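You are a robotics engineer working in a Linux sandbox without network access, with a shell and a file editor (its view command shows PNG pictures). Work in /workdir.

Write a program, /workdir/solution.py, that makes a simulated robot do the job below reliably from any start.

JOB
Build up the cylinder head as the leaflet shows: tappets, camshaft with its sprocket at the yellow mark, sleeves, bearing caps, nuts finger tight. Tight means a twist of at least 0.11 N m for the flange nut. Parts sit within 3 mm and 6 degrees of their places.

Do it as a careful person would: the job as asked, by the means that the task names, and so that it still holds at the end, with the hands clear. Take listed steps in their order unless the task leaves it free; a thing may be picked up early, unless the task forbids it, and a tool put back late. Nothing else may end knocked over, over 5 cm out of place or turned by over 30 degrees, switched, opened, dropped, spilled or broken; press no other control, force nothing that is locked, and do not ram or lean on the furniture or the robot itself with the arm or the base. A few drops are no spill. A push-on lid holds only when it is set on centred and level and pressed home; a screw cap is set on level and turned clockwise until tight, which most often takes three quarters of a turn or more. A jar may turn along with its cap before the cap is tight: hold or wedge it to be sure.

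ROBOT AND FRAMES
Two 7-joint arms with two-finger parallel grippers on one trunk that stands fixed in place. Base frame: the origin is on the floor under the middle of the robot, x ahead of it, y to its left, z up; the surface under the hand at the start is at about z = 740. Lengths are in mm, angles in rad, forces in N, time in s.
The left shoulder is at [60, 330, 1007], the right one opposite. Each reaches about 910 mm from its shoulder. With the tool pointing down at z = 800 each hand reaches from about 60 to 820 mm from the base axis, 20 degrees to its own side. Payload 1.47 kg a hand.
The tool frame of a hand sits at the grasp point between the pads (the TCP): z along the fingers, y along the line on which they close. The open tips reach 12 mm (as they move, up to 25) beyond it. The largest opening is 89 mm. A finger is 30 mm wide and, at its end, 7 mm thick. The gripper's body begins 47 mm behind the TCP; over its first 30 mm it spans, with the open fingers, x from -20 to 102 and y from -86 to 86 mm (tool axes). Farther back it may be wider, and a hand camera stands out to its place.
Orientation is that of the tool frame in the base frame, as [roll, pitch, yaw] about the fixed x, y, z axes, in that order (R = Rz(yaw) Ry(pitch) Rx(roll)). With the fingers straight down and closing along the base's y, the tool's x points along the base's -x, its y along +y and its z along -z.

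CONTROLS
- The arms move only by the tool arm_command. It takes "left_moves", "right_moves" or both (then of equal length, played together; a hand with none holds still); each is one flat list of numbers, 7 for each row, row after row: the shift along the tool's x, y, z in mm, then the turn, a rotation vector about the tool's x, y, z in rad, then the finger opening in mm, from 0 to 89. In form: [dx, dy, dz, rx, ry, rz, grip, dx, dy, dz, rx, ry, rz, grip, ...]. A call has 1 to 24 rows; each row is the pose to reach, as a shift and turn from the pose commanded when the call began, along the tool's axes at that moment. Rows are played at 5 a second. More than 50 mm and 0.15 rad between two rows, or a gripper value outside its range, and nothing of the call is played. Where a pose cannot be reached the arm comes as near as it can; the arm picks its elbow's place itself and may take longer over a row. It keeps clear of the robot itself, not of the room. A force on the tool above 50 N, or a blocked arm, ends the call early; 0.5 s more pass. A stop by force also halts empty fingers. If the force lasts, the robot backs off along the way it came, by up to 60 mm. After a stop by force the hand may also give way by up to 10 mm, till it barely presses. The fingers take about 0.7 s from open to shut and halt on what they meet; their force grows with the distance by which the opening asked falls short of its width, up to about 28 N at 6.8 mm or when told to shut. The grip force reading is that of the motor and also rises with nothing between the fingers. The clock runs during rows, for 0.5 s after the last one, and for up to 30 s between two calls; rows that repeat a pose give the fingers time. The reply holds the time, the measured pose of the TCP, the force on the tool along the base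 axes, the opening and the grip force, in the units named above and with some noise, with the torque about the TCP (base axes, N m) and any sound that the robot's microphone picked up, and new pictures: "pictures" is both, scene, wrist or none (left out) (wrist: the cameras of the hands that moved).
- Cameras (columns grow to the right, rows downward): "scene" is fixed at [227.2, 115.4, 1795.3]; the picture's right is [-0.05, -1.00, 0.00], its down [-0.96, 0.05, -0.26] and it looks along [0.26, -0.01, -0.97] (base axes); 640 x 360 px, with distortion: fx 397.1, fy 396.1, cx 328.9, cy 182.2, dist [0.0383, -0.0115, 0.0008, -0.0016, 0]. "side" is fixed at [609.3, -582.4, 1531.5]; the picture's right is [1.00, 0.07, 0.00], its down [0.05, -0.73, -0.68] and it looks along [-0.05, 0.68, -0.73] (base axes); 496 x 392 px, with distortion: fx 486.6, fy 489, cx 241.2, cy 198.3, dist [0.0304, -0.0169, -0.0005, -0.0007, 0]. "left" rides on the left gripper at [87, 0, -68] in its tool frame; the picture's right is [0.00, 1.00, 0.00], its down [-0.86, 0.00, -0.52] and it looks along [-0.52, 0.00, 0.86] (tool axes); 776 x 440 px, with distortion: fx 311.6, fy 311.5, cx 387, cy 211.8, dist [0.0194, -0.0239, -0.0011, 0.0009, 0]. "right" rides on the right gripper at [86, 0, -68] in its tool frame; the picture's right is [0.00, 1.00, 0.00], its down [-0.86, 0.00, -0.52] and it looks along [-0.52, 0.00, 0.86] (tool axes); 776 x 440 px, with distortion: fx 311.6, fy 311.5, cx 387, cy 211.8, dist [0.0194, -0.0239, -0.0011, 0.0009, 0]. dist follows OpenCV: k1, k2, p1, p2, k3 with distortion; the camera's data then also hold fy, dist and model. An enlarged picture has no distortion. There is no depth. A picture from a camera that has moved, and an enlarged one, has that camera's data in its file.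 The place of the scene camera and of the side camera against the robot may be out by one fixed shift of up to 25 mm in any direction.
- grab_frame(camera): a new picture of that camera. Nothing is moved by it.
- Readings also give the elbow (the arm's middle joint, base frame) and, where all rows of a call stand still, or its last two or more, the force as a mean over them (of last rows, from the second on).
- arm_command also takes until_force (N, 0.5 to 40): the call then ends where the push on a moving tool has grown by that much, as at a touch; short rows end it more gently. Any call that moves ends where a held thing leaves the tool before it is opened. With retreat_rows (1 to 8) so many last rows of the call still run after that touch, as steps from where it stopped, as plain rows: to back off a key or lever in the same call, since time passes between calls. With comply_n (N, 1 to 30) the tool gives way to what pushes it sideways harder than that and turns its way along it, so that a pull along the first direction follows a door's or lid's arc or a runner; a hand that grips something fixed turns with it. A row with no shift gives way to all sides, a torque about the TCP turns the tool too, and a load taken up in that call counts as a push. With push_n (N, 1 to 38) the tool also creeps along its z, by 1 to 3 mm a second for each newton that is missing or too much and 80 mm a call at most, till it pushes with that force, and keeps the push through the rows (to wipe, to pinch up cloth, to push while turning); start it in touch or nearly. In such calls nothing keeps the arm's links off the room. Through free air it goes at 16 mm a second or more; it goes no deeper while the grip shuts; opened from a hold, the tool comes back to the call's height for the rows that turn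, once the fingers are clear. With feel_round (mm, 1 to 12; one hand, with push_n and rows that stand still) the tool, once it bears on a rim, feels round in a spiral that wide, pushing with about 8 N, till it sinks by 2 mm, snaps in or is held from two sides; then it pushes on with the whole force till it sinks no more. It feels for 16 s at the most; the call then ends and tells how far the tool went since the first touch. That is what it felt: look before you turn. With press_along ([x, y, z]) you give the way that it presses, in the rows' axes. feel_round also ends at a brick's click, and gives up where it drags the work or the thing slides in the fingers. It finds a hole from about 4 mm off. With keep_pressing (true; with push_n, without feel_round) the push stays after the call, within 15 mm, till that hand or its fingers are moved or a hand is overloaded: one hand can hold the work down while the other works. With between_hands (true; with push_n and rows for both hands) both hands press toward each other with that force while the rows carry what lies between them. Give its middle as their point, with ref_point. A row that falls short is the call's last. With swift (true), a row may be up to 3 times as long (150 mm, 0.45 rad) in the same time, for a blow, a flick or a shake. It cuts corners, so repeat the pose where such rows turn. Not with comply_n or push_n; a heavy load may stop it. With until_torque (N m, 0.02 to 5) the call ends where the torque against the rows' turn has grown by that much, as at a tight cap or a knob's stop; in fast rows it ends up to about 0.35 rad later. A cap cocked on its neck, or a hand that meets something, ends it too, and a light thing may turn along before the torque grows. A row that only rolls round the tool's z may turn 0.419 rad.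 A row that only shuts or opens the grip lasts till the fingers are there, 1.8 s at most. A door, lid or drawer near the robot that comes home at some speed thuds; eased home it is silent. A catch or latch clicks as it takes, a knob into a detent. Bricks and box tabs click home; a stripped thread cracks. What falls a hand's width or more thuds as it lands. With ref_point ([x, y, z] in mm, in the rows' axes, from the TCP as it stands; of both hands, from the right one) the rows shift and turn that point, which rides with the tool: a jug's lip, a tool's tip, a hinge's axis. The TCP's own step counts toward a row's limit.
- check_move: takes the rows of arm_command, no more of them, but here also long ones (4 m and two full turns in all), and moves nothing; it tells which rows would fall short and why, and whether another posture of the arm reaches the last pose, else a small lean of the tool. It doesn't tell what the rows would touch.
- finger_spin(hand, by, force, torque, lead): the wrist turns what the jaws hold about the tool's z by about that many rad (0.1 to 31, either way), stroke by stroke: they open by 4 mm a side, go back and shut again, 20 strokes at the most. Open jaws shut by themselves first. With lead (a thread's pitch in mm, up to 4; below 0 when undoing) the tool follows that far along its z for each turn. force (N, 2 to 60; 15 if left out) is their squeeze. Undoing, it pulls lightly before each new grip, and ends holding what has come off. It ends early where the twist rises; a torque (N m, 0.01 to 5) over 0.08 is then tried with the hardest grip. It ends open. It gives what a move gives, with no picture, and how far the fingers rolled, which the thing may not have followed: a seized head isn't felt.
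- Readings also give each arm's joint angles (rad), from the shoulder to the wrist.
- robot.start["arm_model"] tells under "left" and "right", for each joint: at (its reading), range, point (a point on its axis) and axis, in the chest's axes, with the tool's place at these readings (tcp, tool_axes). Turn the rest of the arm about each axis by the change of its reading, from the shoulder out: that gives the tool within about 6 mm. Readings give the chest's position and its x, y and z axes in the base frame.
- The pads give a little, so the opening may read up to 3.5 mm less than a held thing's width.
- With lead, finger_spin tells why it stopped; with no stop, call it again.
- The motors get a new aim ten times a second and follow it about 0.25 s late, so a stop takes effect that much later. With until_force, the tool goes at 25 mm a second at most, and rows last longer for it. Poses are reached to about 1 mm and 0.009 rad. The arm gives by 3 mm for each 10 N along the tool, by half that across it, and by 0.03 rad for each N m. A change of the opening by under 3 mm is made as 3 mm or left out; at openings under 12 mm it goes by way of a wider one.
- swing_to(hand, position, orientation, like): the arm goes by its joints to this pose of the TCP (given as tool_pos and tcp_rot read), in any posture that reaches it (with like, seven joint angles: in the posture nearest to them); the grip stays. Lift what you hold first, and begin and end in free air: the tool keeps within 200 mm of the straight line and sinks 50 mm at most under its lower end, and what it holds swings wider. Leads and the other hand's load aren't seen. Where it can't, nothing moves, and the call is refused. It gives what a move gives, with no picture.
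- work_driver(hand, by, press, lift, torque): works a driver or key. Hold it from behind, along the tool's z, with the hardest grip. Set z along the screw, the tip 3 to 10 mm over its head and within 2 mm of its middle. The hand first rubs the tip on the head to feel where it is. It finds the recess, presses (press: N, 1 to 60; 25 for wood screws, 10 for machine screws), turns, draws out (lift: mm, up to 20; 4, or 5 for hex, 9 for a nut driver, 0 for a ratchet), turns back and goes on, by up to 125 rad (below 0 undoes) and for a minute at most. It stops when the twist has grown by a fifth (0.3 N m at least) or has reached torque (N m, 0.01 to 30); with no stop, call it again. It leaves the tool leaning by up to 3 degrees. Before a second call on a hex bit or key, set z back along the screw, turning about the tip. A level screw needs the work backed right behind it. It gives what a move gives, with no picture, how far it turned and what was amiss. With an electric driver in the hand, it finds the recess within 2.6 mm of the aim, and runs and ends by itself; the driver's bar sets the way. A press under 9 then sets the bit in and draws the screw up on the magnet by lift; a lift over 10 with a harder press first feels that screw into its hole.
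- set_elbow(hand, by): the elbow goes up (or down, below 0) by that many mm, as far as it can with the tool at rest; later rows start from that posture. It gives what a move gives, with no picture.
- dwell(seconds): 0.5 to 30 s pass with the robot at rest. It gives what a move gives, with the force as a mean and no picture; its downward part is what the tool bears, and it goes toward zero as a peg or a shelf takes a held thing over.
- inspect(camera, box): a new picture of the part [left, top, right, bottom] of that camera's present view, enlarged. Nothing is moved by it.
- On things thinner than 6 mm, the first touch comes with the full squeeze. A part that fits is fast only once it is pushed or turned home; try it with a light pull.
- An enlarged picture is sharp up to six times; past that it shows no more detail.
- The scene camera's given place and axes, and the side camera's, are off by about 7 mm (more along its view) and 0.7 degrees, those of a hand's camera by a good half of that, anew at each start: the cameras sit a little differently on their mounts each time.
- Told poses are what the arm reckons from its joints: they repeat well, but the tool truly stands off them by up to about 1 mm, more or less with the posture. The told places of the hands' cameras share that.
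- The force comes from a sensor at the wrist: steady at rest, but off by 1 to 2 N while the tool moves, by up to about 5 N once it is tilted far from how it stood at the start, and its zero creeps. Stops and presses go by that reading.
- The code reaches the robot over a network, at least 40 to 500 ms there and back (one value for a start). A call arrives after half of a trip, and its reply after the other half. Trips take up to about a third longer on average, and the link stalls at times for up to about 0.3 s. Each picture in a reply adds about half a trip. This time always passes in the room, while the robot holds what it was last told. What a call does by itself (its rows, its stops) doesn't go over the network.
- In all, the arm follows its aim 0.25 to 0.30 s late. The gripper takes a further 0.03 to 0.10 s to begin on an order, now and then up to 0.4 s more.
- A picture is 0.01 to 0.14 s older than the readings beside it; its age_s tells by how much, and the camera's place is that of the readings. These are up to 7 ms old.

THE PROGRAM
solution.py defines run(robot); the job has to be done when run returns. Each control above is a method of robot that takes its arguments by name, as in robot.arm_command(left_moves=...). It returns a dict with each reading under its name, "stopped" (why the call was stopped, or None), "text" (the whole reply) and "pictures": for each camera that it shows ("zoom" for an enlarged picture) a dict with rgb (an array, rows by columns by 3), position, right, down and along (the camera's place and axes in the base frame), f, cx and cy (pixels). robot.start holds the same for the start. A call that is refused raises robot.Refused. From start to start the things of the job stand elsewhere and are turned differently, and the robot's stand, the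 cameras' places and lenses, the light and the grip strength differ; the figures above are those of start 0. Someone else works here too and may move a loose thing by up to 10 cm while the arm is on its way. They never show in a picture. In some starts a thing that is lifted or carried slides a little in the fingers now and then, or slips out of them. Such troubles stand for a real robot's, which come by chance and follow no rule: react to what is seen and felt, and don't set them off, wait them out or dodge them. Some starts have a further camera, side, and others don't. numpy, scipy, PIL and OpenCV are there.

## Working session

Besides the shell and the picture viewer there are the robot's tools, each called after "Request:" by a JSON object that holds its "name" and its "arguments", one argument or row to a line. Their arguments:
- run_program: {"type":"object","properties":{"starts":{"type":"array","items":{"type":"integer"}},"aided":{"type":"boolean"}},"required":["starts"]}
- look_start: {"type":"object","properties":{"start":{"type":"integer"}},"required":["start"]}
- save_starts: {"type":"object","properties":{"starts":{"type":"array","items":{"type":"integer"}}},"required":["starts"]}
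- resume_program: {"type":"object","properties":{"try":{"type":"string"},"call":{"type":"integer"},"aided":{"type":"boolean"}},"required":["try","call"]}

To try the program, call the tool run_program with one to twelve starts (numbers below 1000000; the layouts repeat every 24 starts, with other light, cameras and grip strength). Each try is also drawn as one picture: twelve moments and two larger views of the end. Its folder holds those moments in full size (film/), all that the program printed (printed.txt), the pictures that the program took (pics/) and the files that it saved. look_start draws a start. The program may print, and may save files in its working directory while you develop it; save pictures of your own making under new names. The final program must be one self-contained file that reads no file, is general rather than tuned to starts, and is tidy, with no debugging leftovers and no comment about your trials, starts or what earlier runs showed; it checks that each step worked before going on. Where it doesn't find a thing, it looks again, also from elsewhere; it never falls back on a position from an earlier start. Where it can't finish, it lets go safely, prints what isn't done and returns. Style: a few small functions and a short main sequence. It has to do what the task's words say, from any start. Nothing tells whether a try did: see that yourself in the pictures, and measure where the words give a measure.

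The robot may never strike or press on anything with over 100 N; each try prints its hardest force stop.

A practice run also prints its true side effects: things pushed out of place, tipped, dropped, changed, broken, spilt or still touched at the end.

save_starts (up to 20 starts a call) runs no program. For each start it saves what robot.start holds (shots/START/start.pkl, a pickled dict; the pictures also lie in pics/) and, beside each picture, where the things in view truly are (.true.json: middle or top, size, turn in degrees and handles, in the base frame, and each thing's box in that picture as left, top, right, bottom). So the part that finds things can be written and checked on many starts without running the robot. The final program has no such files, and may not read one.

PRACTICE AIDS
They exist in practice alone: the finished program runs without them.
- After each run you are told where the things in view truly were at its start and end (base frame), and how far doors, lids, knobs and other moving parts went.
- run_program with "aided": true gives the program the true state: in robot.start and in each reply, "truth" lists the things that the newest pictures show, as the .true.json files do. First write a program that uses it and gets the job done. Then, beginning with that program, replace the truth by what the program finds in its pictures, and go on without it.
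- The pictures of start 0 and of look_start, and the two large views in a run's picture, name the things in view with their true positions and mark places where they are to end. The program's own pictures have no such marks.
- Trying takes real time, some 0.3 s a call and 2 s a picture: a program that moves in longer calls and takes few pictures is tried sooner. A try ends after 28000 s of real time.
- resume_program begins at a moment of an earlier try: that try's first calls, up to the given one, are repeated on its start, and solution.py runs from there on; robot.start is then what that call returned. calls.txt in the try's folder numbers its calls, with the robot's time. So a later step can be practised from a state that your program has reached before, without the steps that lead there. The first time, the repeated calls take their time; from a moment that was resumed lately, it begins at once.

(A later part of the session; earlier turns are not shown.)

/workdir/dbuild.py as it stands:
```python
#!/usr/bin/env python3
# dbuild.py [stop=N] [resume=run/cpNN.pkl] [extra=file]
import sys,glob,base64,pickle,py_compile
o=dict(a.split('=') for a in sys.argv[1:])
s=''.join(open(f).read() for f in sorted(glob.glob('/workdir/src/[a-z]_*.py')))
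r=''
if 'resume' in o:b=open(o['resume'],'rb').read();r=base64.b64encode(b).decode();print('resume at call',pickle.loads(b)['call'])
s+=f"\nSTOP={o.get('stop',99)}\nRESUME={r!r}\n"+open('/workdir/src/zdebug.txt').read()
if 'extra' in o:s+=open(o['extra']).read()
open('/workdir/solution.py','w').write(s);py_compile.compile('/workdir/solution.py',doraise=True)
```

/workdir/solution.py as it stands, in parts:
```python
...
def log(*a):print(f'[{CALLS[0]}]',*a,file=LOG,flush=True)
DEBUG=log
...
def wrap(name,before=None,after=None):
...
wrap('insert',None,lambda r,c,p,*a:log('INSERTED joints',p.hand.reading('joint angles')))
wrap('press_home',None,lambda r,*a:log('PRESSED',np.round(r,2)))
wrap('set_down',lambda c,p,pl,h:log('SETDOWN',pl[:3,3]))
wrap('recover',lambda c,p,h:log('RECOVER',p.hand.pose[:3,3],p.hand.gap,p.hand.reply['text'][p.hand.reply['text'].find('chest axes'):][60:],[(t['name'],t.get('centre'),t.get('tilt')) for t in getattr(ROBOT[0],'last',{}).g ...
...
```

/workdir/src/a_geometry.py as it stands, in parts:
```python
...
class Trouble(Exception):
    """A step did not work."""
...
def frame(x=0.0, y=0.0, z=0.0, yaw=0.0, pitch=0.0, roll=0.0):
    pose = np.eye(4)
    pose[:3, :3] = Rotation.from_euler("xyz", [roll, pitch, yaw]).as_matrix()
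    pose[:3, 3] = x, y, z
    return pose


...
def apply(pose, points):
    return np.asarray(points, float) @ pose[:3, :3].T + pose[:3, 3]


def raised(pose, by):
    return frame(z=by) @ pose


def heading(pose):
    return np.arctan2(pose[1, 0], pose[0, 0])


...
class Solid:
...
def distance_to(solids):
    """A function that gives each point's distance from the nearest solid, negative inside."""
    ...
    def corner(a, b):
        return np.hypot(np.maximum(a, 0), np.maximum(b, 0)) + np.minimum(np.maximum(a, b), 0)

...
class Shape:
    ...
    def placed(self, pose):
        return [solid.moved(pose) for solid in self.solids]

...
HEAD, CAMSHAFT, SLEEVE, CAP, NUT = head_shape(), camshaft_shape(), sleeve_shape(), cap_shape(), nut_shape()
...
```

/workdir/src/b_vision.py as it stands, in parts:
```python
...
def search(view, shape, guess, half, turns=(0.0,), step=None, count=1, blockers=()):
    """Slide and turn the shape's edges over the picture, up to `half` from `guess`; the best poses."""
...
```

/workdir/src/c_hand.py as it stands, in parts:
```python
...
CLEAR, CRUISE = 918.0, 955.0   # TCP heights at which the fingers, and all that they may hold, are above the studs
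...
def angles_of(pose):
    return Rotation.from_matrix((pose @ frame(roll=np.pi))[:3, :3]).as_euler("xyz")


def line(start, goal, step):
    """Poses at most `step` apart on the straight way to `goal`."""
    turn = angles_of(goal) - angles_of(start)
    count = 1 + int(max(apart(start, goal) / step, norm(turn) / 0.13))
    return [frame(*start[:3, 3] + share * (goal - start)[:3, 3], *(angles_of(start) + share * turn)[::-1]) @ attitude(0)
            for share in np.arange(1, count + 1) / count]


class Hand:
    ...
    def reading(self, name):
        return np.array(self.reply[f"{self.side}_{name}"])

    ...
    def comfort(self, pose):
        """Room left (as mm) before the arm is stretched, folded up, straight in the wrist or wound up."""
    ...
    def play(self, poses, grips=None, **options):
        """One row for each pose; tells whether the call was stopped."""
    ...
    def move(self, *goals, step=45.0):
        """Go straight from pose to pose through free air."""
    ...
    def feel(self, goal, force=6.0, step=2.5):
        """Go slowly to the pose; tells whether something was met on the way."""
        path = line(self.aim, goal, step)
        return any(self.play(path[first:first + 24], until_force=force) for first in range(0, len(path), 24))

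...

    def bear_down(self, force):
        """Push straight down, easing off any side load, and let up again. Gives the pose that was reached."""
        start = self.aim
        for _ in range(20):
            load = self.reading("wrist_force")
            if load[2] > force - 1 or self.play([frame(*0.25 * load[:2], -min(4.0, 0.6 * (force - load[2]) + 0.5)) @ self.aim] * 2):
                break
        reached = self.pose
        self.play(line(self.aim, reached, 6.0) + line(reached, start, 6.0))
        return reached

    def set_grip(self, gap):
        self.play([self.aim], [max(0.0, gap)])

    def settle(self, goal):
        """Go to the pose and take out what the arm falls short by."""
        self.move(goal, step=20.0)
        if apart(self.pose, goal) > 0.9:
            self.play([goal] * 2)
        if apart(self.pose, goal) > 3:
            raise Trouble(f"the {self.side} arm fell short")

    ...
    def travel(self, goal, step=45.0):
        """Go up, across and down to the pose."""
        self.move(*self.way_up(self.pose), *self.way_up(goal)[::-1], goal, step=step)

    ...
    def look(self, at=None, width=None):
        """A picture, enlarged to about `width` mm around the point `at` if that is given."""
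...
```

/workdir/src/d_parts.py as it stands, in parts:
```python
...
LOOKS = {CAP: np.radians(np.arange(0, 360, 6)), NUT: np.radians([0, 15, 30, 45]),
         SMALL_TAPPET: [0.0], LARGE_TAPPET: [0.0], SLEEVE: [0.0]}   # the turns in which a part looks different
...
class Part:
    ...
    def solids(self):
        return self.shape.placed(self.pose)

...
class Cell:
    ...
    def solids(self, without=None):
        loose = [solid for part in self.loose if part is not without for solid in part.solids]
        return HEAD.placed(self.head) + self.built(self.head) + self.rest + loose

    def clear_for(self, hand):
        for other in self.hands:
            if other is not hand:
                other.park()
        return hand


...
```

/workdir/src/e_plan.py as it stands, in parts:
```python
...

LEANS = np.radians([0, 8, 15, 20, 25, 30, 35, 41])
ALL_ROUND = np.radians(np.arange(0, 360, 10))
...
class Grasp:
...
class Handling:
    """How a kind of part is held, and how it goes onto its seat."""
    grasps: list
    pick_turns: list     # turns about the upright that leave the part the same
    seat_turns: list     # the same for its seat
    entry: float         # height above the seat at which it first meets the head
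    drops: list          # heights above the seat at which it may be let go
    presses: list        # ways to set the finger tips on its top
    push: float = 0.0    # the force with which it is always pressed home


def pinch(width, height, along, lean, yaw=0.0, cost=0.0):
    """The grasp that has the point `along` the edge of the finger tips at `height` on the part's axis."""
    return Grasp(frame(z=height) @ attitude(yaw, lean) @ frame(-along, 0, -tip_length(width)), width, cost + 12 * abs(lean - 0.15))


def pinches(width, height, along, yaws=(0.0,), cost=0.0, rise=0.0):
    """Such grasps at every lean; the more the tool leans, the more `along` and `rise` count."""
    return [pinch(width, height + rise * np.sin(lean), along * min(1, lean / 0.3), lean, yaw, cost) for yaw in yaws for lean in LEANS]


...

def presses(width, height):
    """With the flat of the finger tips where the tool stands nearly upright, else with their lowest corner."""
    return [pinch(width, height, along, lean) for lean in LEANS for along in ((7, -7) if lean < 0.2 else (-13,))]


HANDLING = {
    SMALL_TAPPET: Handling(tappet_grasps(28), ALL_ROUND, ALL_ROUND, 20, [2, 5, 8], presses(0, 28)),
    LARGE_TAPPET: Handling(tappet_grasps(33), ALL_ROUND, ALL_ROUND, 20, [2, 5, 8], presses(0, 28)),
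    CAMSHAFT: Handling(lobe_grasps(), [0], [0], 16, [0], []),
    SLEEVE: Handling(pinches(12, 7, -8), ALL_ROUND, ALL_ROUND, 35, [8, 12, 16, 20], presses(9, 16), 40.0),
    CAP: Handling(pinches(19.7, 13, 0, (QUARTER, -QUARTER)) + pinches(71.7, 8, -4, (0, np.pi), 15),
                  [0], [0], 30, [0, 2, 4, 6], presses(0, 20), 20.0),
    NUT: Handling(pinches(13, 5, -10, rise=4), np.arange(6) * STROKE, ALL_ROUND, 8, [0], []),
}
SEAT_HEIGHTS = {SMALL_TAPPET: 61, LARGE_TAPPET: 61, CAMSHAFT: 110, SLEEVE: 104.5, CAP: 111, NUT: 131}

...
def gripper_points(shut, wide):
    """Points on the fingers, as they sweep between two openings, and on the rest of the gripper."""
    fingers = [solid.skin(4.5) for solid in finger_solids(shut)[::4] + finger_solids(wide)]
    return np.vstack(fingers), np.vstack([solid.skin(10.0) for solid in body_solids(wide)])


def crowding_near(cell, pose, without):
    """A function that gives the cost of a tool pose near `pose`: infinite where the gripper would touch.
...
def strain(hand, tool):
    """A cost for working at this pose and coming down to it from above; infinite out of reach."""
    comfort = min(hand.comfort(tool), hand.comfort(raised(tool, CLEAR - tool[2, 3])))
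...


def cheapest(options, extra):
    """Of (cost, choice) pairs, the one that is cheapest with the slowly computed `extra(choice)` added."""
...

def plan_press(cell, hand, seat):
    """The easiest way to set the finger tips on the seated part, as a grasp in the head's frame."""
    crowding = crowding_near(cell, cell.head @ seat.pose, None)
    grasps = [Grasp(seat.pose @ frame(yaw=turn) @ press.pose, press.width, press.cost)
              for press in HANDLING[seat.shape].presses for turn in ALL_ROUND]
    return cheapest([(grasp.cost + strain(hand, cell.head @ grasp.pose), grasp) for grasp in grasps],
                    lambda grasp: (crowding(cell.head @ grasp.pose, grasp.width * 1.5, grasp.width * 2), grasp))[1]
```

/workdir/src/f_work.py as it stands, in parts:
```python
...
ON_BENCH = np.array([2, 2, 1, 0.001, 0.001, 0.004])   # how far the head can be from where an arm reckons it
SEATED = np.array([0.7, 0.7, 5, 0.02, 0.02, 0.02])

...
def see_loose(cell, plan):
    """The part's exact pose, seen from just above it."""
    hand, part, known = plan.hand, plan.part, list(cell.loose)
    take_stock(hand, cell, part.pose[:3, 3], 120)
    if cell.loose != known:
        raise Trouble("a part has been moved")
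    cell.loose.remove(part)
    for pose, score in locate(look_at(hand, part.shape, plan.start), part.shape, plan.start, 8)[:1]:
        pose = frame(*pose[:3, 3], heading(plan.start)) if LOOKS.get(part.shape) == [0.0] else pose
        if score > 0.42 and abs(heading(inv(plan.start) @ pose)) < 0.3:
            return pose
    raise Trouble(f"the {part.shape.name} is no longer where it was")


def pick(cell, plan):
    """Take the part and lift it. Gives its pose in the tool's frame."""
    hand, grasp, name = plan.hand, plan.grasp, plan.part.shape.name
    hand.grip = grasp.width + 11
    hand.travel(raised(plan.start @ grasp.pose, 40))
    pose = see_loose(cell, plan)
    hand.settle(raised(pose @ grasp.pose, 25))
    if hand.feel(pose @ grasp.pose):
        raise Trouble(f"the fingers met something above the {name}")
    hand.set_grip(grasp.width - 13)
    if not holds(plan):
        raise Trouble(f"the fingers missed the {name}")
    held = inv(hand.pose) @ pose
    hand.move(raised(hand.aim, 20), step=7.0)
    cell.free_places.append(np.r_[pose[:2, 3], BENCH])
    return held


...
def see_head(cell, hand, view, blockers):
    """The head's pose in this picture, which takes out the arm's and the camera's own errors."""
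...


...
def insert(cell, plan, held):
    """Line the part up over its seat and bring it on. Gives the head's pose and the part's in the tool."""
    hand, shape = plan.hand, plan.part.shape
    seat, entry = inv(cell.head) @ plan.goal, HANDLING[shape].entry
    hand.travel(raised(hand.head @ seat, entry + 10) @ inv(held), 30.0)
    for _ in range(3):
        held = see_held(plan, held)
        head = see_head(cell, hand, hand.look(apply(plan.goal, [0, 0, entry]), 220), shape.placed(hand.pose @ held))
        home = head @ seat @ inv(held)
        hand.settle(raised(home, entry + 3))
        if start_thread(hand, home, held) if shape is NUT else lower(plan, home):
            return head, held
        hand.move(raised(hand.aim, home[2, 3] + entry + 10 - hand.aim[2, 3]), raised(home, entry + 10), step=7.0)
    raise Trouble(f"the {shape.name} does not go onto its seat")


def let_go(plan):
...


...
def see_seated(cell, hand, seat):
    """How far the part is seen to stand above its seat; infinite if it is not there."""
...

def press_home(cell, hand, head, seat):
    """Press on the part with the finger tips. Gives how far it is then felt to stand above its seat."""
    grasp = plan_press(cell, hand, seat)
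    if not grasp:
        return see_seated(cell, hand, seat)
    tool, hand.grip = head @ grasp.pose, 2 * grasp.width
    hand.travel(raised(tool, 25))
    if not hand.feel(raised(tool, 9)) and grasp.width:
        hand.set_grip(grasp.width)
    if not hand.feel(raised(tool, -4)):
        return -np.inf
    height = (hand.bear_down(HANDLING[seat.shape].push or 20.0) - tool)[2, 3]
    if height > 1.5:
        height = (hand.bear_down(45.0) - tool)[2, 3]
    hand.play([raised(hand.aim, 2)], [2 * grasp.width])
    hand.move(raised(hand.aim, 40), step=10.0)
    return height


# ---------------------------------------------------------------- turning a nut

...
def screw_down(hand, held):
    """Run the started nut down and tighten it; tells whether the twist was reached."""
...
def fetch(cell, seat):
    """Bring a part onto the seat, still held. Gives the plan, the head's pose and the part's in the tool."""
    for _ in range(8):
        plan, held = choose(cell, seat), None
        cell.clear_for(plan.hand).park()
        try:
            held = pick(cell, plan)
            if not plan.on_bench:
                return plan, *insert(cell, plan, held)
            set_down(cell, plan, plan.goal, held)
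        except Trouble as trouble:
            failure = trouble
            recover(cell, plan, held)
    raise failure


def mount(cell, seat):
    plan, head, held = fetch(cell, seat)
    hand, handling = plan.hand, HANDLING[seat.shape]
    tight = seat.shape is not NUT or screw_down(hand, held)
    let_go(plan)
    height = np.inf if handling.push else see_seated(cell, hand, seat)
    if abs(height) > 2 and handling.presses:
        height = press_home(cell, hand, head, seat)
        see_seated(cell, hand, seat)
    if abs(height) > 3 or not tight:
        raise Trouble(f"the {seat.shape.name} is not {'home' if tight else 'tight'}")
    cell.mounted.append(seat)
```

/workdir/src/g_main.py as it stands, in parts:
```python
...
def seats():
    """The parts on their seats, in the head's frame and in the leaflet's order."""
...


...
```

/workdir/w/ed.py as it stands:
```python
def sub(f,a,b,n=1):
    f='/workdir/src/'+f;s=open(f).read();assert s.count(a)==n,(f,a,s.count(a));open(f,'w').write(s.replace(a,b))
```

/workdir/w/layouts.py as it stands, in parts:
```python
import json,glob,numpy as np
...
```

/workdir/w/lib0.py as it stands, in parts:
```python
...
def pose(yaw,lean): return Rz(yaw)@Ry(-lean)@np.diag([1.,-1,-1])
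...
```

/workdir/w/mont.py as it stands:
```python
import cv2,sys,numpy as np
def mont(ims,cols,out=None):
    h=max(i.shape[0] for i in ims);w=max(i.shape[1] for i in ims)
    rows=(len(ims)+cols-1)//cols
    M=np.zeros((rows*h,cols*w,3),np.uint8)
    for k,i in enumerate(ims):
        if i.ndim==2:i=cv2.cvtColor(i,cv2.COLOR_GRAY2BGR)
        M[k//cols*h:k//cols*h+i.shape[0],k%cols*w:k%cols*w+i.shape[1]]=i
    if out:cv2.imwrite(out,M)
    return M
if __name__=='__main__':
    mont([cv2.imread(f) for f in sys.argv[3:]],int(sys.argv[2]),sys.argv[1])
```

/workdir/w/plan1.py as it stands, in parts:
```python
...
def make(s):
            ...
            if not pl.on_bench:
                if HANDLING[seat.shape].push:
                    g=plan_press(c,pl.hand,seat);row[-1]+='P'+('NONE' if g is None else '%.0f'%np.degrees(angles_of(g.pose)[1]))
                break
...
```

```bash
cd /workdir && grep -h 'fit see_loose' runs/024_start*/log.txt | awk '{gsub(/[\[\]]/," "); printf "%s:%s/%s ", substr($4,1,3), $(NF-2), $NF}' | fold -w 200; python3 - <<'E'
exec(open('/workdir/w/ed.py').read())
sub('c_hand.py','''    def bear_down(self, force):
        """Push straight down, easing off any side load, and let up again. Gives the pose that was reached."""
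        start = self.aim
        for _ in range(20):
            load = self.reading("wrist_force")
            if load[2] > force - 1 or self.play([frame(*0.25 * load[:2], -min(4.0, 0.6 * (force - load[2]) + 0.5)) @ self.aim] * 2):
                break
        reached = self.pose
        self.play(line(self.aim, reached, 6.0) + line(reached, start, 6.0))
        return reached
''','''    def bear_down(self, force, floor):
        """Push straight down in small steps, easing off any side load, but no lower than `floor`."""
        for _ in range(20):
            load = self.reading("wrist_force")
            step = frame(*0.25 * load[:2], -min(4.0, 0.6 * (force - load[2]) + 0.5))
            if load[2] > force - 1 or self.pose[2, 3] < floor or self.play([step @ self.aim] * 2):
                return
''')
sub('e_plan.py','''    presses: list        # ways to set the finger tips on its top
    push: float = 0.0    # the force with which it is always pressed home
''','''    presses: list        # ways to set the finger tips on its top
''')
sub('e_plan.py','''def presses(width, height):
    """With the flat of the finger tips where the tool stands nearly upright, else with their lowest corner."""
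    return [pinch(width, height, along, lean) for lean in LEANS for along in ((7, -7) if lean < 0.2 else (-13,))]
''','''def presses(height, width=0, alongs=(-13,)):
    """With the lowest corner of the shut fingers, or with their edges on both sides of a stud."""
    return [pinch(width, height, along, lean, cost=80 * lean) for lean in LEANS for along in alongs]
''')
sub('e_plan.py','presses(0, 28)','presses(28)',2)
sub('e_plan.py','presses(9, 16), 40.0)','presses(16, 8, (-7, 0, 7)))')
sub('e_plan.py','presses(0, 20), 20.0)','presses(20))')
sub('e_plan.py','SLEEVE: 104.5','SLEEVE: 105')
s=open('/workdir/src/e_plan.py').read()
s=s[:s.index('def plan_press')]+'''def plan_press(cell, seat):
    """The easiest way to set the finger tips on the seated part: a hand, and a grasp in the head's frame."""
    crowding = crowding_near(cell, cell.head @ seat.pose, None)
    grasps = [Grasp(seat.pose @ frame(yaw=turn) @ press.pose, press.width, press.cost)
              for press in HANDLING[seat.shape].presses for turn in ALL_ROUND]
    options = [(grasp.cost + strain(hand, cell.head @ grasp.pose), (hand, grasp)) for hand in cell.hands for grasp in grasps]
    choice = cheapest(options, lambda c: (crowding(cell.head @ c[1].pose, c[1].width * 1.2, c[1].width * 2), c))[1]
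    if not choice:
        raise Trouble(f"the {seat.shape.name} cannot be pressed home")
    return choice
'''
open('/workdir/src/e_plan.py','w').write(s)
sub('f_work.py','SEATED = np.array([0.7, 0.7, 5, 0.02, 0.02, 0.02])','SEATED = np.array([0.25, 0.25, 5, 0.01, 0.01, 0.02])')
sub('f_work.py','''        pose = frame(*pose[:3, 3], heading(plan.start)) if LOOKS.get(part.shape) == [0.0] else pose
''','''        pose = frame(*pose[:3, 3], heading(plan.start)) if len(HANDLING[part.shape].pick_turns) > 6 else pose
''')
s=open('/workdir/src/f_work.py').read()
a=s.index('def press_home');b=s.index('# ---------------------------------------------------------------- turning a nut')
s=s[:a]+'''def press_home(cell, seat):
    """Press on the part with the finger tips; to a sleeve they slide down the stud. Gives the height that is seen then."""
    hand, grasp = plan_press(cell, seat)
    cell.clear_for(hand).grip = 2 * grasp.width
    hand.travel(raised(hand.head @ grasp.pose, 35))
    view = hand.look(apply(hand.head @ seat.pose, [0, 0, 0]), 220)
    tool = see_head(cell, hand, view, seat.shape.placed(hand.head @ seat.pose)) @ grasp.pose
    hand.settle(raised(tool, 25))
    hand.feel(raised(tool, 9))
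    hand.set_grip(grasp.width / 2)
    for force in 30, 42:
        hand.bear_down(force, tool[2, 3] - 3)
        if (hand.pose - tool)[2, 3] < 1.2:
            break
    DEBUG("PRESSED", (hand.pose - tool)[2, 3].round(1), hand.side, np.degrees(angles_of(tool)).round())
    hand.play(line(hand.aim, hand.pose, 6.0))
    hand.set_grip(2 * grasp.width)
    hand.move(raised(hand.aim, 40), step=10.0)
    return see_seated(cell, hand, seat)


'''+s[b:]
a=s.index('def mount(')
s=s[:a]+'''def mount(cell, seat):
    plan, held = fetch(cell, seat)
    tight = seat.shape is not NUT or screw_down(plan.hand, held)
    let_go(plan)
    height = np.inf if seat.shape is SLEEVE else see_seated(cell, plan.hand, seat)
    for _ in range(2):
        if abs(height) > 1.8 and HANDLING[seat.shape].presses:
            height = press_home(cell, seat)
    if abs(height) > 3 or not tight:
        raise Trouble(f"the {seat.shape.name} is not {'home' if tight else 'tight'}")
    cell.mounted.append(seat)
'''
open('/workdir/src/f_work.py','w').write(s)
sub('f_work.py',"Gives the head's pose and the part's in the tool.\"\"\"\n    hand, shape","Gives the part's pose in the tool's frame.\"\"\"\n    hand, shape")
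sub('f_work.py','return head, held','return held')
sub('f_work.py','return plan, *insert(cell, plan, held)','return plan, insert(cell, plan, held)')
sub('f_work.py',"Gives the plan, the head's pose and the part's in the tool.","Gives the plan and the part's pose in the tool's frame.")
sub('zdebug.txt',"wrap('press_home',None,lambda r,*a:log('PRESSED',np.round(r,2)))\n","wrap('press_home')\n")
s=open('/workdir/w/plan1.py').read()
s=s.replace("if HANDLING[seat.shape].push:","if seat.shape is SLEEVE:").replace("g=plan_press(c,pl.hand,seat)","g=plan_press(c,seat)[1]")
open('/workdir/w/plan1.py','w').write(s)
E
./dbuild.py resume=runs/024_start14/cp07.pkl
```

```text
sma:8.12/0.71 lar:-1.2/0.86 lar:-2.76/0.85 sma:0.19/0.76 sma:9.77/0.75 lar:-3.5/0.84 cam:0.03/0.60 sle:6.61/1.00 sle:-0.62/1.00 sma:4.4/0.93 lar:-2.5/0.89 lar:5.45/0.89 sma:9.78/0.88 sma:9.11/0.84 lar
:-2.46/0.82 cam:-0.08/0.56 sle:-0.26/0.95 sma:0.73/0.85 lar:9.34/0.65 lar:-5.59/0.70 sma:-1.87/0.86 sma:-6.43/0.81 lar:11.39/0.80 cam:-0./0.47 sle:6.92/0.95 sle:4.48/0.97 bea:0.1/0.81 bea:-0./0.51 sma
:16.05/0.81 lar:21.65/0.62 lar:3.1/0.81 sma:-2.48/0.91 sma:10.98/0.81 lar:3.2/0.82 cam:-0.23/0.60 sle:14.25/0.95 sle:0.01/0.97 bea:0.12/0.63 bea:0.65/0.28 sma:-1.57/0.78 lar:1.17/0.77 lar:-2.25/0.83 s
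ma:2.84/0.72 sma:0.01/0.78 lar:-1.44/0.64 cam:-0.07/0.62 sle:2.41/0.98 sma:2.42/0.71 lar:1.13/0.77 lar:6.35/0.74 sma:12.58/0.72 sma:-0.43/0.75 lar:5.49/0.87 cam:0.13/0.62 sle:-2.71/0.95 sma:6.98/0.78 
lar:9.79/0.79 lar:13.54/0.77 sma:3.98/0.72 sma:3.33/0.93 lar:-0.43/0.85 cam:0.16/0.60 sle:-0.06/0.99 sma:0.98/0.88 lar:-0.97/0.72 lar:12.1/0.68 sma:2.3/0.83 sma:-3.93/0.91 lar:8.12/0.92 cam:-0.2/0.65 
sle:12.39/0.98 sle:-5.43/0.98 bea:-0.12/0.67 bea:0.05/0.46 resume at call 200
```

```bash
cd /workdir && ./dbuild.py && python3 w/mont.py w/m.png 2 $(ls runs/024_start14/v*see_loose.jpg | sed -n '7p;10p') $(ls runs/024_start2/v*see_loose.jpg | tail -1) $(ls runs/024_start7/v*see_loose.jpg | tail -1)
```

```text
(no output)
```

View /workdir/w/m.png

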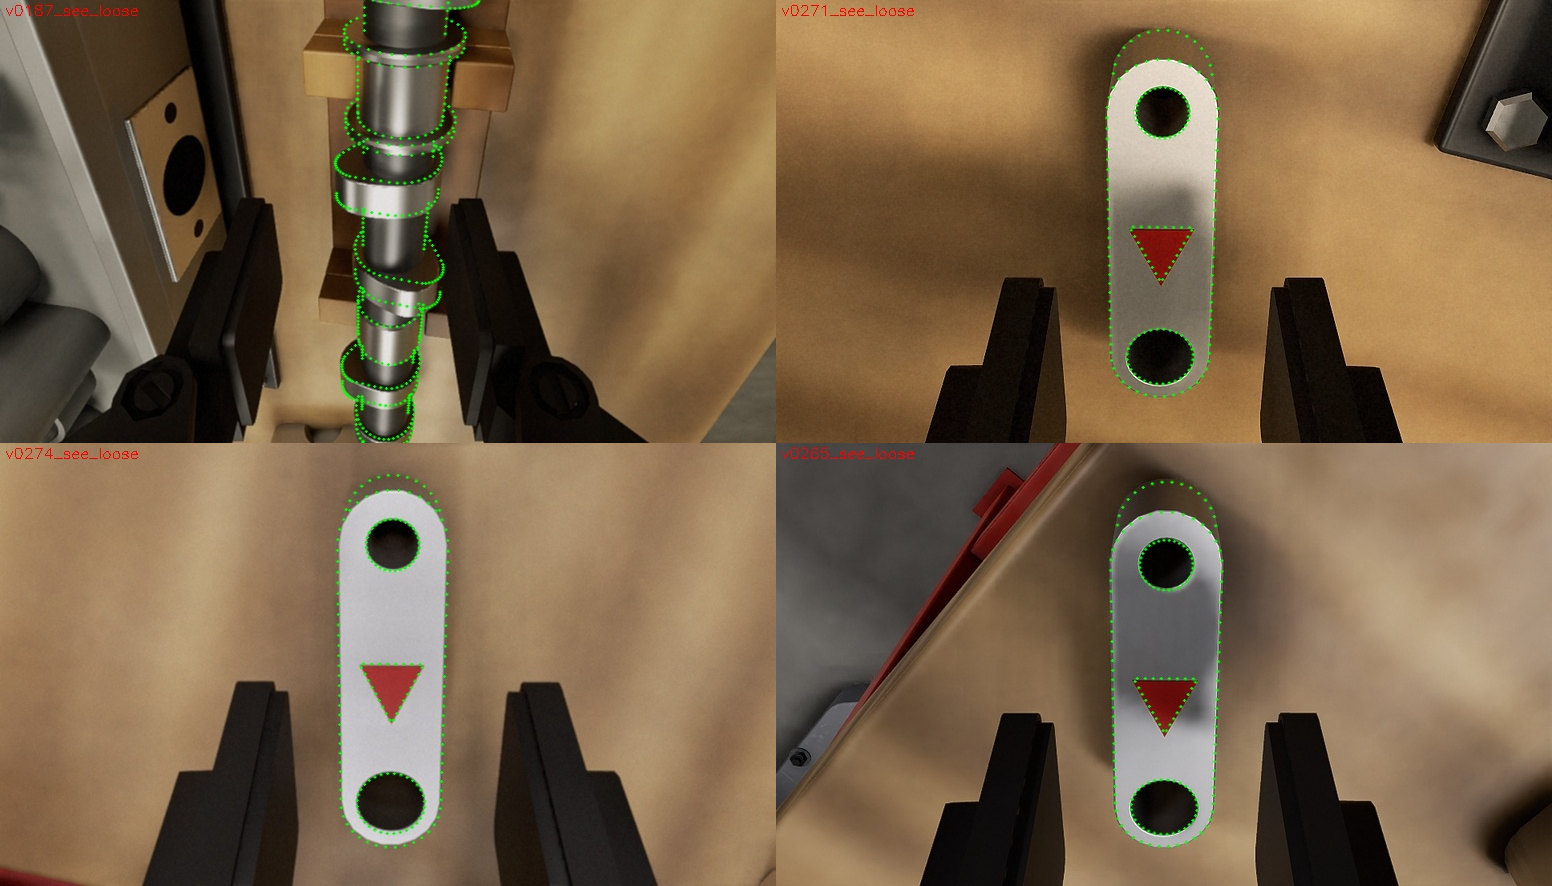

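```bash
cd /workdir && (python3 w/plan1.py 22 12 > w/plan_a.txt 2>&1 &)
```

```text
(no output)
```

Request:
{"name": "run_program", "arguments": {
  "starts": [6,8,11,18],
  "aided": true
}}

```text
start 6: the program ran to its end; ended at 417 s after 239 calls; force stops 0; side effects: none; picture: runs/025_start6/film.png
truly, at the start (base frame, mm): small tappet middle [443.0, 110.0, 754.0], turned -67.0 degrees; large tappet middle [425.0, -74.0, 754.0], turned 167.0 degrees; large tappet middle [459.0, -134.0, 754.0], turned -88.0 degrees; small tappet middle [433.0, 56.0, 754.0], turned -95.0 degrees; small tappet middle [461.0, -10.0, 754.0], turned 135.0 degrees; large tappet middle [505.0, -186.0, 754.0], turned 29.0 degrees; camshaft middle [539.0, 8.0, 774.0], turned -87.0 degrees; dowel sleeve middle [453.0, 183.0, 748.0], turned 44.0 degrees; bearing cap middle [598.0, 236.0, 750.0], turned -142.0 degrees; dowel sleeve middle [498.0, 249.0, 748.0], turned 56.0 degrees; bearing cap middle [675.0, 234.0, 750.0], turned -163.0 degrees; flange nut middle [523.0, -239.0, 746.0], turned -83.0 degrees; flange nut middle [616.0, -239.0, 746.0], turned -176.0 degrees; flange nut middle [554.0, -322.0, 746.0], turned 149.0 degrees; flange nut middle [692.0, -238.0, 746.0], turned -176.0 degrees; camshaft rest middle [537.0, 24.0, 757.0], turned -87.0 degrees
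truly, at the end (base frame, mm): small tappet middle [686.0, -50.0, 815.0], turned -75.0 degrees; large tappet middle [689.0, -150.0, 815.0], turned -155.0 degrees; large tappet middle [685.0, -12.0, 815.0], turned 73.0 degrees; small tappet middle [688.0, -112.0, 815.0], turned -52.0 degrees; small tappet middle [682.0, 88.0, 815.0], turned 69.0 degrees; large tappet middle [683.0, 50.0, 815.0], turned 9.0 degrees; camshaft middle [686.0, -47.0, 850.0], turned -88.0 degrees; dowel sleeve middle [658.0, 18.0, 853.0], turned -7.0 degrees; bearing cap middle [598.0, 236.0, 750.0], turned -142.0 degrees; dowel sleeve middle [661.0, -81.0, 856.0], turned 13.0 degrees; bearing cap middle [675.0, 234.0, 750.0], turned -163.0 degrees; flange nut middle [523.0, -239.0, 746.0], turned -83.0 degrees; flange nut middle [616.0, -239.0, 746.0], turned -176.0 degrees; flange nut middle [554.0, -322.0, 746.0], turned 149.0 degrees; flange nut middle [692.0, -238.0, 746.0], turned -176.0 degrees; camshaft rest middle [538.0, 24.0, 757.0], turned -87.0 degrees
TROUBLE 239 press_home the sleeve cannot be pressed home
real 756 s

start 8: the program ran to its end; ended at 456 s after 268 calls; force stops 0; side effects: none; picture: runs/025_start8/film.png
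truly, at the start (base frame, mm): small tappet middle [474.0, 70.0, 754.0], turned -139.0 degrees; large tappet middle [457.0, -163.0, 754.0], turned 167.0 degrees; large tappet middle [399.0, -191.0, 754.0], turned -6.0 degrees; small tappet middle [427.0, -13.0, 754.0], turned 68.0 degrees; small tappet middle [475.0, -95.0, 754.0], turned -97.0 degrees; large tappet middle [464.0, -267.0, 754.0], turned -53.0 degrees; camshaft middle [548.0, -72.0, 774.0], turned -87.0 degrees; dowel sleeve middle [541.0, 193.0, 748.0], turned 114.0 degrees; bearing cap middle [697.0, 171.0, 750.0], turned 76.0 degrees; dowel sleeve middle [556.0, 137.0, 748.0], turned 115.0 degrees; bearing cap middle [698.0, 113.0, 750.0], turned -63.0 degrees; flange nut middle [576.0, -278.0, 746.0], turned 19.0 degrees; flange nut middle [702.0, -337.0, 746.0], turned 46.0 degrees; flange nut middle [531.0, -266.0, 746.0], turned -73.0 degrees; flange nut middle [644.0, -487.0, 746.0], turned -9.0 degrees; camshaft rest middle [546.0, -57.0, 757.0], turned -87.0 degrees
truly, at the end (base frame, mm): small tappet middle [675.0, -119.0, 815.0], turned -99.0 degrees; large tappet middle [676.0, -19.0, 815.0], turned 54.0 degrees; large tappet middle [674.0, -219.0, 815.0], turned 42.0 degrees; small tappet middle [675.0, -181.0, 815.0], turned 118.0 degrees; small tappet middle [677.0, 19.0, 815.0], turned -133.0 degrees; large tappet middle [676.0, -81.0, 815.0], turned 27.0 degrees; camshaft middle [675.0, -115.0, 850.0], turned -91.0 degrees; dowel sleeve middle [649.0, -149.0, 858.0], turned 87.0 degrees; bearing cap middle [697.0, 171.0, 750.0], turned 76.0 degrees; dowel sleeve middle [650.0, -50.0, 853.0], turned 73.0 degrees; bearing cap middle [698.0, 113.0, 750.0], turned -63.0 degrees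; flange nut middle [576.0, -278.0, 746.0], turned 19.0 degrees; flange nut middle [702.0, -337.0, 746.0], turned 46.0 degrees; flange nut middle [531.0, -266.0, 746.0], turned -73.0 degrees; flange nut middle [644.0, -487.0, 746.0], turned -9.0 degrees; camshaft rest middle [547.0, -57.0, 757.0], turned -87.0 degrees
TROUBLE 112 pick a part has been moved
TROUBLE 268 press_home the sleeve cannot be pressed home
real 853 s

start 11: the program ran to its end; ended at 416 s after 233 calls; force stops 0; side effects: none; picture: runs/025_start11/film.png
truly, at the start (base frame, mm): small tappet middle [490.0, 261.0, 754.0], turned 18.0 degrees; large tappet middle [495.0, 101.0, 754.0], turned -92.0 degrees; large tappet middle [485.0, -144.0, 754.0], turned 19.0 degrees; small tappet middle [462.0, 177.0, 754.0], turned -142.0 degrees; small tappet middle [474.0, 46.0, 754.0], turned -117.0 degrees; large tappet middle [492.0, -236.0, 754.0], turned -35.0 degrees; camshaft middle [562.0, 33.0, 774.0], turned -94.0 degrees; dowel sleeve middle [484.0, 343.0, 748.0], turned -150.0 degrees; bearing cap middle [776.0, 295.0, 750.0], turned -80.0 degrees; dowel sleeve middle [595.0, 270.0, 748.0], turned -118.0 degrees; bearing cap middle [716.0, 247.0, 750.0], turned 78.0 degrees; flange nut middle [476.0, -52.0, 746.0], turned 33.0 degrees; flange nut middle [666.0, -204.0, 746.0], turned 109.0 degrees; flange nut middle [581.0, -249.0, 746.0], turned -40.0 degrees; flange nut middle [619.0, -201.0, 746.0], turned 51.0 degrees; camshaft rest middle [562.0, 49.0, 757.0], turned -94.0 degrees
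truly, at the end (base frame, mm): small tappet middle [683.0, -51.0, 815.0], turned 59.0 degrees; large tappet middle [687.0, 111.0, 815.0], turned -155.0 degrees; large tappet middle [686.0, 49.0, 815.0], turned -45.0 degrees; small tappet middle [685.0, 11.0, 815.0], turned 46.0 degrees; small tappet middle [688.0, 149.0, 815.0], turned -71.0 degrees; large tappet middle [683.0, -89.0, 815.0], turned -70.0 degrees; camshaft middle [685.0, 14.0, 850.0], turned -91.0 degrees; dowel sleeve middle [658.0, -19.0, 855.0], turned -47.0 degrees; bearing cap middle [776.0, 295.0, 750.0], turned -80.0 degrees; dowel sleeve middle [661.0, 81.0, 853.0], turned -106.0 degrees; bearing cap middle [716.0, 247.0, 750.0], turned 78.0 degrees; flange nut middle [476.0, -52.0, 746.0], turned 33.0 degrees; flange nut middle [666.0, -204.0, 746.0], turned 109.0 degrees; flange nut middle [581.0, -249.0, 746.0], turned -40.0 degrees; flange nut middle [619.0, -201.0, 746.0], turned 51.0 degrees; camshaft rest middle [562.0, 49.0, 757.0], turned -94.0 degrees
TROUBLE 233 press_home the sleeve cannot be pressed home
real 752 s

start 18: the program ran to its end; ended at 506 s after 257 calls; force stops 0; side effects: none; picture: runs/025_start18/film.png
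truly, at the start (base frame, mm): small tappet middle [446.0, 113.0, 754.0], turned -119.0 degrees; large tappet middle [459.0, -134.0, 754.0], turned -55.0 degrees; large tappet middle [479.0, -253.0, 754.0], turned -79.0 degrees; small tappet middle [449.0, 19.0, 754.0], turned -67.0 degrees; small tappet middle [450.0, -35.0, 754.0], turned 82.0 degrees; large tappet middle [469.0, -350.0, 754.0], turned 8.0 degrees; camshaft middle [556.0, -95.0, 774.0], turned -91.0 degrees; dowel sleeve middle [491.0, 211.0, 748.0], turned -93.0 degrees; bearing cap middle [594.0, 197.0, 750.0], turned -159.0 degrees; dowel sleeve middle [595.0, 132.0, 748.0], turned -180.0 degrees; bearing cap middle [687.0, 174.0, 750.0], turned -97.0 degrees; flange nut middle [611.0, -366.0, 746.0], turned -131.0 degrees; flange nut middle [645.0, -313.0, 746.0], turned 11.0 degrees; flange nut middle [607.0, -324.0, 746.0], turned -27.0 degrees; flange nut middle [554.0, -284.0, 746.0], turned -146.0 degrees; camshaft rest middle [555.0, -79.0, 757.0], turned -91.0 degrees
truly, at the end (base frame, mm): small tappet middle [673.0, -153.0, 815.0], turned -81.0 degrees; large tappet middle [674.0, 8.0, 815.0], turned -64.0 degrees; large tappet middle [673.0, -191.0, 815.0], turned -23.0 degrees; small tappet middle [673.0, -91.0, 815.0], turned -15.0 degrees; small tappet middle [674.0, 47.0, 815.0], turned 45.0 degrees; large tappet middle [673.0, -54.0, 815.0], turned -160.0 degrees; camshaft middle [673.0, -89.0, 850.0], turned -90.0 degrees; dowel sleeve middle [647.0, -122.0, 855.0], turned -110.0 degrees; bearing cap middle [594.0, 197.0, 750.0], turned -159.0 degrees; dowel sleeve middle [648.0, -22.0, 855.0], turned 124.0 degrees; bearing cap middle [687.0, 174.0, 750.0], turned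 -97.0 degrees; flange nut middle [611.0, -366.0, 746.0], turned -131.0 degrees; flange nut middle [645.0, -313.0, 746.0], turned 11.0 degrees; flange nut middle [607.0, -324.0, 746.0], turned -27.0 degrees; flange nut middle [554.0, -284.0, 746.0], turned -146.0 degrees; camshaft rest middle [555.0, -79.0, 757.0], turned -91.0 degrees
TROUBLE 57 pick a part has been moved
TROUBLE 257 press_home the sleeve cannot be pressed home
real 894 s
```

```bash
cd /workdir && cat > w/presslog.py <<'E'
import sys,re
for f in sys.argv[1:]:
  out=['==',f,'\n'];on=False
  for l in open(f+'/log.txt'):
    on=on or 'PICK sleeve' in l
    if 'PICK bear' in l:break
    if not on:continue
    m=re.search(r'play (bear_down|<genexpr>).* z ([\d.]+) F \[ *(\S+) +(\S+) +([-\d.]+) *\].*gap ([\d.]+) ?(\w*)',l)
    if m and (m[1]=='bear_down' or m[7]):out.append(f'{float(m[2])-800:.1f}/{float(m[5]):.0f}/{m[6]}'+('!' if m[7] else ''))
    elif re.search('PRESSED|SEATED',l):out.append(l.split('] ',1)[1].strip()+('\n' if 'SEATED' in l else ''))
  print(' '.join(out))
E
python3 w/presslog.py runs/025_start*; cat w/plan_a.txt
```

```text
== runs/025_start11 
 95.5/6/7.7 95.5/10/7.7 95.5/15/7.7 95.4/19/7.7 95.4/24/7.7 95.4/29/7.7 95.4/29/7.7 95.4/29/7.7 95.4/35/7.7 85.8/28/7.7 85.7/34/7.7 85.6/38/7.7 85.6/40/7.7 85.6/42/7.7 PRESSED -0.5 left [  0.   0. -11.] SEATED 0.03

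== runs/025_start18 
 94.5/6/7.6 94.5/11/7.6 94.4/15/7.6 94.4/19/7.6 94.4/24/7.6 94.6/27/7.6 94.6/30/7.6 94.5/34/7.6 93.5/38/7.6 92.0/38/7.6 87.8/36/7.6 87.8/41/7.6 PRESSED 2.2 right [ 0.  0. 10.] SEATED 1.68

== runs/025_start6 
 94.4/5/7.7 94.4/9/7.7 94.4/14/7.7 94.3/18/7.7 94.3/22/7.7 94.3/27/7.7 94.3/29/7.7 94.4/33/7.7 94.2/37/7.7 91.7/38/7.7 85.9/34/7.7 85.8/38/7.7 85.8/2/7.7! PRESSED 0.5 left [ 0. -0. -8.] SEATED 0.28

== runs/025_start8 
 109.7/-0/11.5! 94.7/5/7.6 94.7/10/7.6 94.7/14/7.6 94.7/20/7.6 94.7/24/7.6 94.4/28/7.6 94.4/28/7.6 94.4/31/7.6 94.4/36/7.6 85.7/28/7.6 85.7/35/7.6 85.6/39/7.6 85.6/41/7.6 85.6/43/7.6 PRESSED 0.1 right [-0. -0. 10.] SEATED 0.18

Traceback (most recent call last):
  File "/workdir/w/plan1.py", line 33, in <module>
    g=plan_press(c,seat)[1];row[-1]+='P'+('NONE' if g is None else '%.0f'%np.degrees(angles_of(g.pose)[1]))
      ~~~~~~~~~~^^^^^^^^
  File "<string>", line 191, in plan_press
Trouble: the sleeve cannot be pressed home
```

```bash
cd /workdir && python3 - <<'E'
exec(open('/workdir/w/ed.py').read())
sub('e_plan.py','c[1].width * 1.2','c[1].width * 1.4')
sub('e_plan.py','presses(16, 8, (-7, 0, 7))','presses(16, 9, (-7, 0, 7))')
s=open('/workdir/src/f_work.py').read()
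a=s.index('    hand.feel(raised(tool, 9))');b=s.index('# ---------------------------------------------------------------- turning a nut')
s=s[:a]+'''    hand.feel(raised(tool, 9))
    hand.set_grip(grasp.width)
    hand.feel(raised(tool, -1))
    for force in 22, 28, 33, 38:
        hand.bear_down(force, tool[2, 3] - 3)
        felt = (hand.pose - tool)[2, 3]
        if felt < 0.8 or hand.gap > grasp.width + 1.7:
            break
    DEBUG("PRESSED", felt.round(1), hand.side, np.degrees(angles_of(tool)).round())
    hand.play(line(hand.aim, hand.pose, 6.0))
    hand.set_grip(2 * grasp.width)
    hand.move(raised(hand.aim, 40), step=10.0)
    return max(felt, see_seated(cell, hand, seat))


'''+s[b:]
s=s.replace('''"""Press on the part with the finger tips; to a sleeve they slide down the stud. Gives the height that is seen then."""''','''"""Press on the part with the finger tips. Gives how far it is then felt or seen to stand above its seat."""''')
open('/workdir/src/f_work.py','w').write(s)
E
python3 w/plan1.py 6 & python3 w/plan1.py 22; wait
```

```text
22 sm:l20d8c12 la:l41d8c28 la:r20d8c33 sma:NONE(its seat) sm:r20d8c19 la:r25d8c14 ca:r20d0c33 sl:l20d8c20P-15 sl:r20d8c18P-8 be:l20d4c20 be:l30d6c41 nu:r35d0c25 nu:r30d0c17 nu:r25d0c42 nu:r20d0c50 t44
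6 sm:l8d5c7 la:l8d5c9 la:r25d8c15 sm:r8d5c12 sm:r0d5c10 la:r0d5c9 ca:r8d0c7 sl:r8d8c15P0 sl:r15d12c19P0 be:l8d4c7 be:l15d6c28 nu:l15d0c14 nu:r15d0c13 nu:r8d0c15 nu:r41d0c87 t69
```

```bash
cd /workdir && cat > w/plan2.py <<'E'
import sys;sys.argv=sys.argv[:];exec(open('w/plan1.py').read().split("if __name__")[0])
s=int(sys.argv[1]);c=make(s);S=seats()
def explain(part,goal,tag):
    h=HANDLING[part.shape];here=crowding_near(c,part.pose,part)
    for hand in c.hands:
        row=[]
        for g in h.grasps[:len(LEANS)]:
            best=min(((strain(hand,st@g.pose)+here(st@g.pose,g.width+1,g.width+11),strain(hand,st@g.pose),np.degrees(angles_of(st@g.pose)[2])) for st in [part.pose@frame(yaw=t) for t in h.pick_turns]))
            row.append('%.0f(%.0f,y%.0f)'%best)
        print(tag,apply(inv(c.head),part.pose[:3,3])[:2].round(),part.pose[:2,3].round(),hand.side[0],*row)
c.mounted=S[:11];c.loose=[p for p in c.loose if p.shape is NUT]
for p in c.loose:explain(p,None,'pick')
E
python3 w/plan2.py 6; python3 w/plan2.py 12
```

```text
pick [ 203. -169.] [ 523. -239.] l inf(inf,y-173) 20(17,y-53) 5(2,y-53) 5(3,y-53) 8(5,y7) 6(3,y7) 5(2,y7) 5(2,y7)
pick [ 203. -169.] [ 523. -239.] r 4(2,y7) 8(5,y-53) 10(7,y-113) 9(7,y-113) 9(7,y-113) 10(7,y-113) 10(7,y-113) 10(7,y-113)
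pick [206. -76.] [ 616. -239.] l inf(inf,y-146) inf(inf,y-146) inf(inf,y-146) inf(inf,y-146) inf(12,y-26) inf(4,y-26) 27(16,y-26) inf(3,y-86)
pick [206. -76.] [ 616. -239.] r inf(1,y34) 6(3,y94) 6(3,y94) 5(3,y94) 5(3,y94) 5(3,y94) 5(3,y94) 5(3,y94)
pick [ 287. -141.] [ 554. -322.] l inf(inf,y-121) inf(inf,y-121) inf(inf,y-121) inf(inf,y-121) inf(inf,y-121) 12(9,y-61) 19(16,y-61) inf(inf,y-121)
pick [ 287. -141.] [ 554. -322.] r 3(1,y-1) 8(4,y-61) 8(5,y119) 8(5,y119) 8(5,y119) 8(5,y119) 8(5,y119) 8(6,y119)
pick [207.  -1.] [ 692. -238.] l inf(inf,y-146) inf(inf,y-146) inf(inf,y-146) inf(inf,y-146) inf(inf,y-146) inf(inf,y-146) inf(inf,y-146) inf(12,y-26)
pick [207.  -1.] [ 692. -238.] r inf(1,y34) inf(1,y34) inf(3,y94) inf(3,y94) inf(3,y94) inf(3,y94) inf(3,y94) 60(3,y94)
pick [ 179. -190.] [ 530. -204.] l inf(inf,y-156) 8(4,y-36) 4(1,y-36) 4(2,y-96) 4(2,y-96) 6(3,y-96) 7(5,y-96) 7(4,y24)
pick [ 179. -190.] [ 530. -204.] r 4(2,y24) 7(4,y84) 7(4,y-96) 7(4,y-96) 7(4,y-96) 7(4,y-96) 7(4,y-96) 7(4,y-96)
pick [203.  46.] [ 763. -247.] l inf(inf,y-143) inf(inf,y-143) inf(inf,y-143) inf(inf,y-143) inf(inf,y-143) inf(inf,y-143) inf(inf,y-143) inf(inf,y-143)
pick [203.  46.] [ 763. -247.] r inf(inf,y-143) inf(5,y-23) inf(1,y-23) inf(2,y37) inf(6,y37) inf(18,y37) inf(inf,y-143) inf(inf,y-143)
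pick [ 194. -113.] [ 605. -225.] l inf(inf,y-125) inf(inf,y-125) inf(inf,y-125) 17(14,y-65) 6(4,y-65) 8(5,y-5) 5(2,y-5) 7(5,y-5)
pick [ 194. -113.] [ 605. -225.] r 3(1,y55) 6(3,y-65) 6(3,y-65) 5(3,y-65) 6(3,y-65) 6(3,y-65) 6(3,y-65) 6(3,y-65)
pick [326. -39.] [ 668. -363.] l inf(inf,y-131) inf(inf,y-131) inf(inf,y-131) inf(inf,y-131) inf(inf,y-131) inf(inf,y-131) inf(inf,y-131) inf(inf,y-131)
pick [326. -39.] [ 668. -363.] r 2(0,y-11) 5(2,y-11) 11(3,y49) 12(4,y49) 14(11,y-131) 14(3,y-71) 6(3,y-71) 6(3,y-71)
```

```bash
cd /workdir && python3 - <<'E'
exec(open('/workdir/w/ed.py').read())
sub('e_plan.py','LEANS = np.radians([0, 8, 15, 20, 25, 30, 35, 41])','LEANS = np.radians([-22, -12, 0, 8, 15, 20, 25, 30, 35, 41])')
sub('e_plan.py','''    return [pinch(width, height + rise * np.sin(lean), along * min(1, lean / 0.3), lean, yaw, cost) for yaw in yaws for lean in LEANS]''',
'''    return [pinch(width, height + rise * abs(np.sin(lean)), along * np.clip(lean / 0.3, -1, 1), lean, yaw, cost)
            for yaw in yaws for lean in LEANS]''')
sub('e_plan.py','cost=80 * lean) for lean in LEANS for along','cost=80 * lean) for lean in LEANS[LEANS >= 0] for along')
E
cat > w/plan3.py <<'E'
import sys;exec(open('w/plan1.py').read().split("if __name__")[0])
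s=int(sys.argv[1]);k=int(sys.argv[2]);c=make(s);S=seats();c.mounted=S[:k];goal=c.head@S[k].pose;w=2*S[k].shape.solids[0].radius
print(goal[:3,3],np.degrees(heading(c.head)))
D=distance_to(c.solids());out=[]
for hand in c.hands:
  for lean in np.radians(np.arange(10,50,2.5)):
    for yaw in np.radians(np.arange(-100,100,2.5)):
      for along,h in((-3,17),(8,18),(-9,17),(3,20)):
        tool=raised(frame(*goal[:3,3]),8)@pinch(w,h,along,lean,yaw).pose
        cf=min(hand.comfort(tool),hand.comfort(raised(tool,CLEAR-tool[2,3])))
        if cf<-6 or cf>15:continue
        f,b=(D(apply(tool,p)).min() for p in gripper_points(w+1,w+7))
        out.append((round(min(f-1,b-5,cf/3),1),hand.side,round(np.degrees(lean),1),round(np.degrees(yaw),1),along,round(cf),round(f,1),round(b,1)))
for o in sorted(out)[::-1][:12]:print(*o)
E
python3 w/plan3.py 22 3 & python3 w/plan1.py 6 12; wait
```

```text
[765.2 -39.  801. ] -92.4
-1.4 left 25.0 -67.5 3 -3 -0.4 4.5
-2.0 left 27.5 -65.0 3 8 -1.0 4.2
-2.1 left 30.0 -75.0 -3 -4 -0.7 2.9
-2.2 left 25.0 -65.0 3 0 -1.2 4.8
-2.5 left 37.5 -82.5 -9 -5 -1.5 4.5
-2.5 left 30.0 -67.5 3 12 -1.2 2.5
-2.6 left 27.5 -72.5 3 -3 -0.3 2.4
-2.7 left 27.5 -62.5 3 12 -1.7 5.2
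-2.8 left 30.0 -72.5 -3 0 -1.5 2.2
-2.8 left 27.5 -67.5 3 5 -0.3 2.2
-2.9 right 22.5 77.5 -9 -6 -1.9 2.4
-2.9 left 27.5 -70.0 3 1 -0.3 2.1
6 sm:l8d5c7 la:l8d5c9 la:r25d8c15 sm:r8d5c12 sm:r0d5c10 la:r0d5c9 ca:r8d0c7 sl:r8d8c15P0 sl:r15d12c19P0 be:l8d4c7 be:l15d6c28 nu:l15d0c14 nu:r15d0c13 nu:r8d0c15 nu:r22d0c57 t79
12 sm:l15d8c10 la:l35d8c24 la:r15d8c21 sm:r15d8c25 sm:r15d8c13 la:r8d5c10 ca:r15d0c13 sl:l15d8c17P-8 sl:l25d8c22P0 be:r30d6c18 be:l30d6c27 nu:l30d0c17 nu:r20d0c15 nu:r20d0c22 nut:NONE(its seat) t54
```

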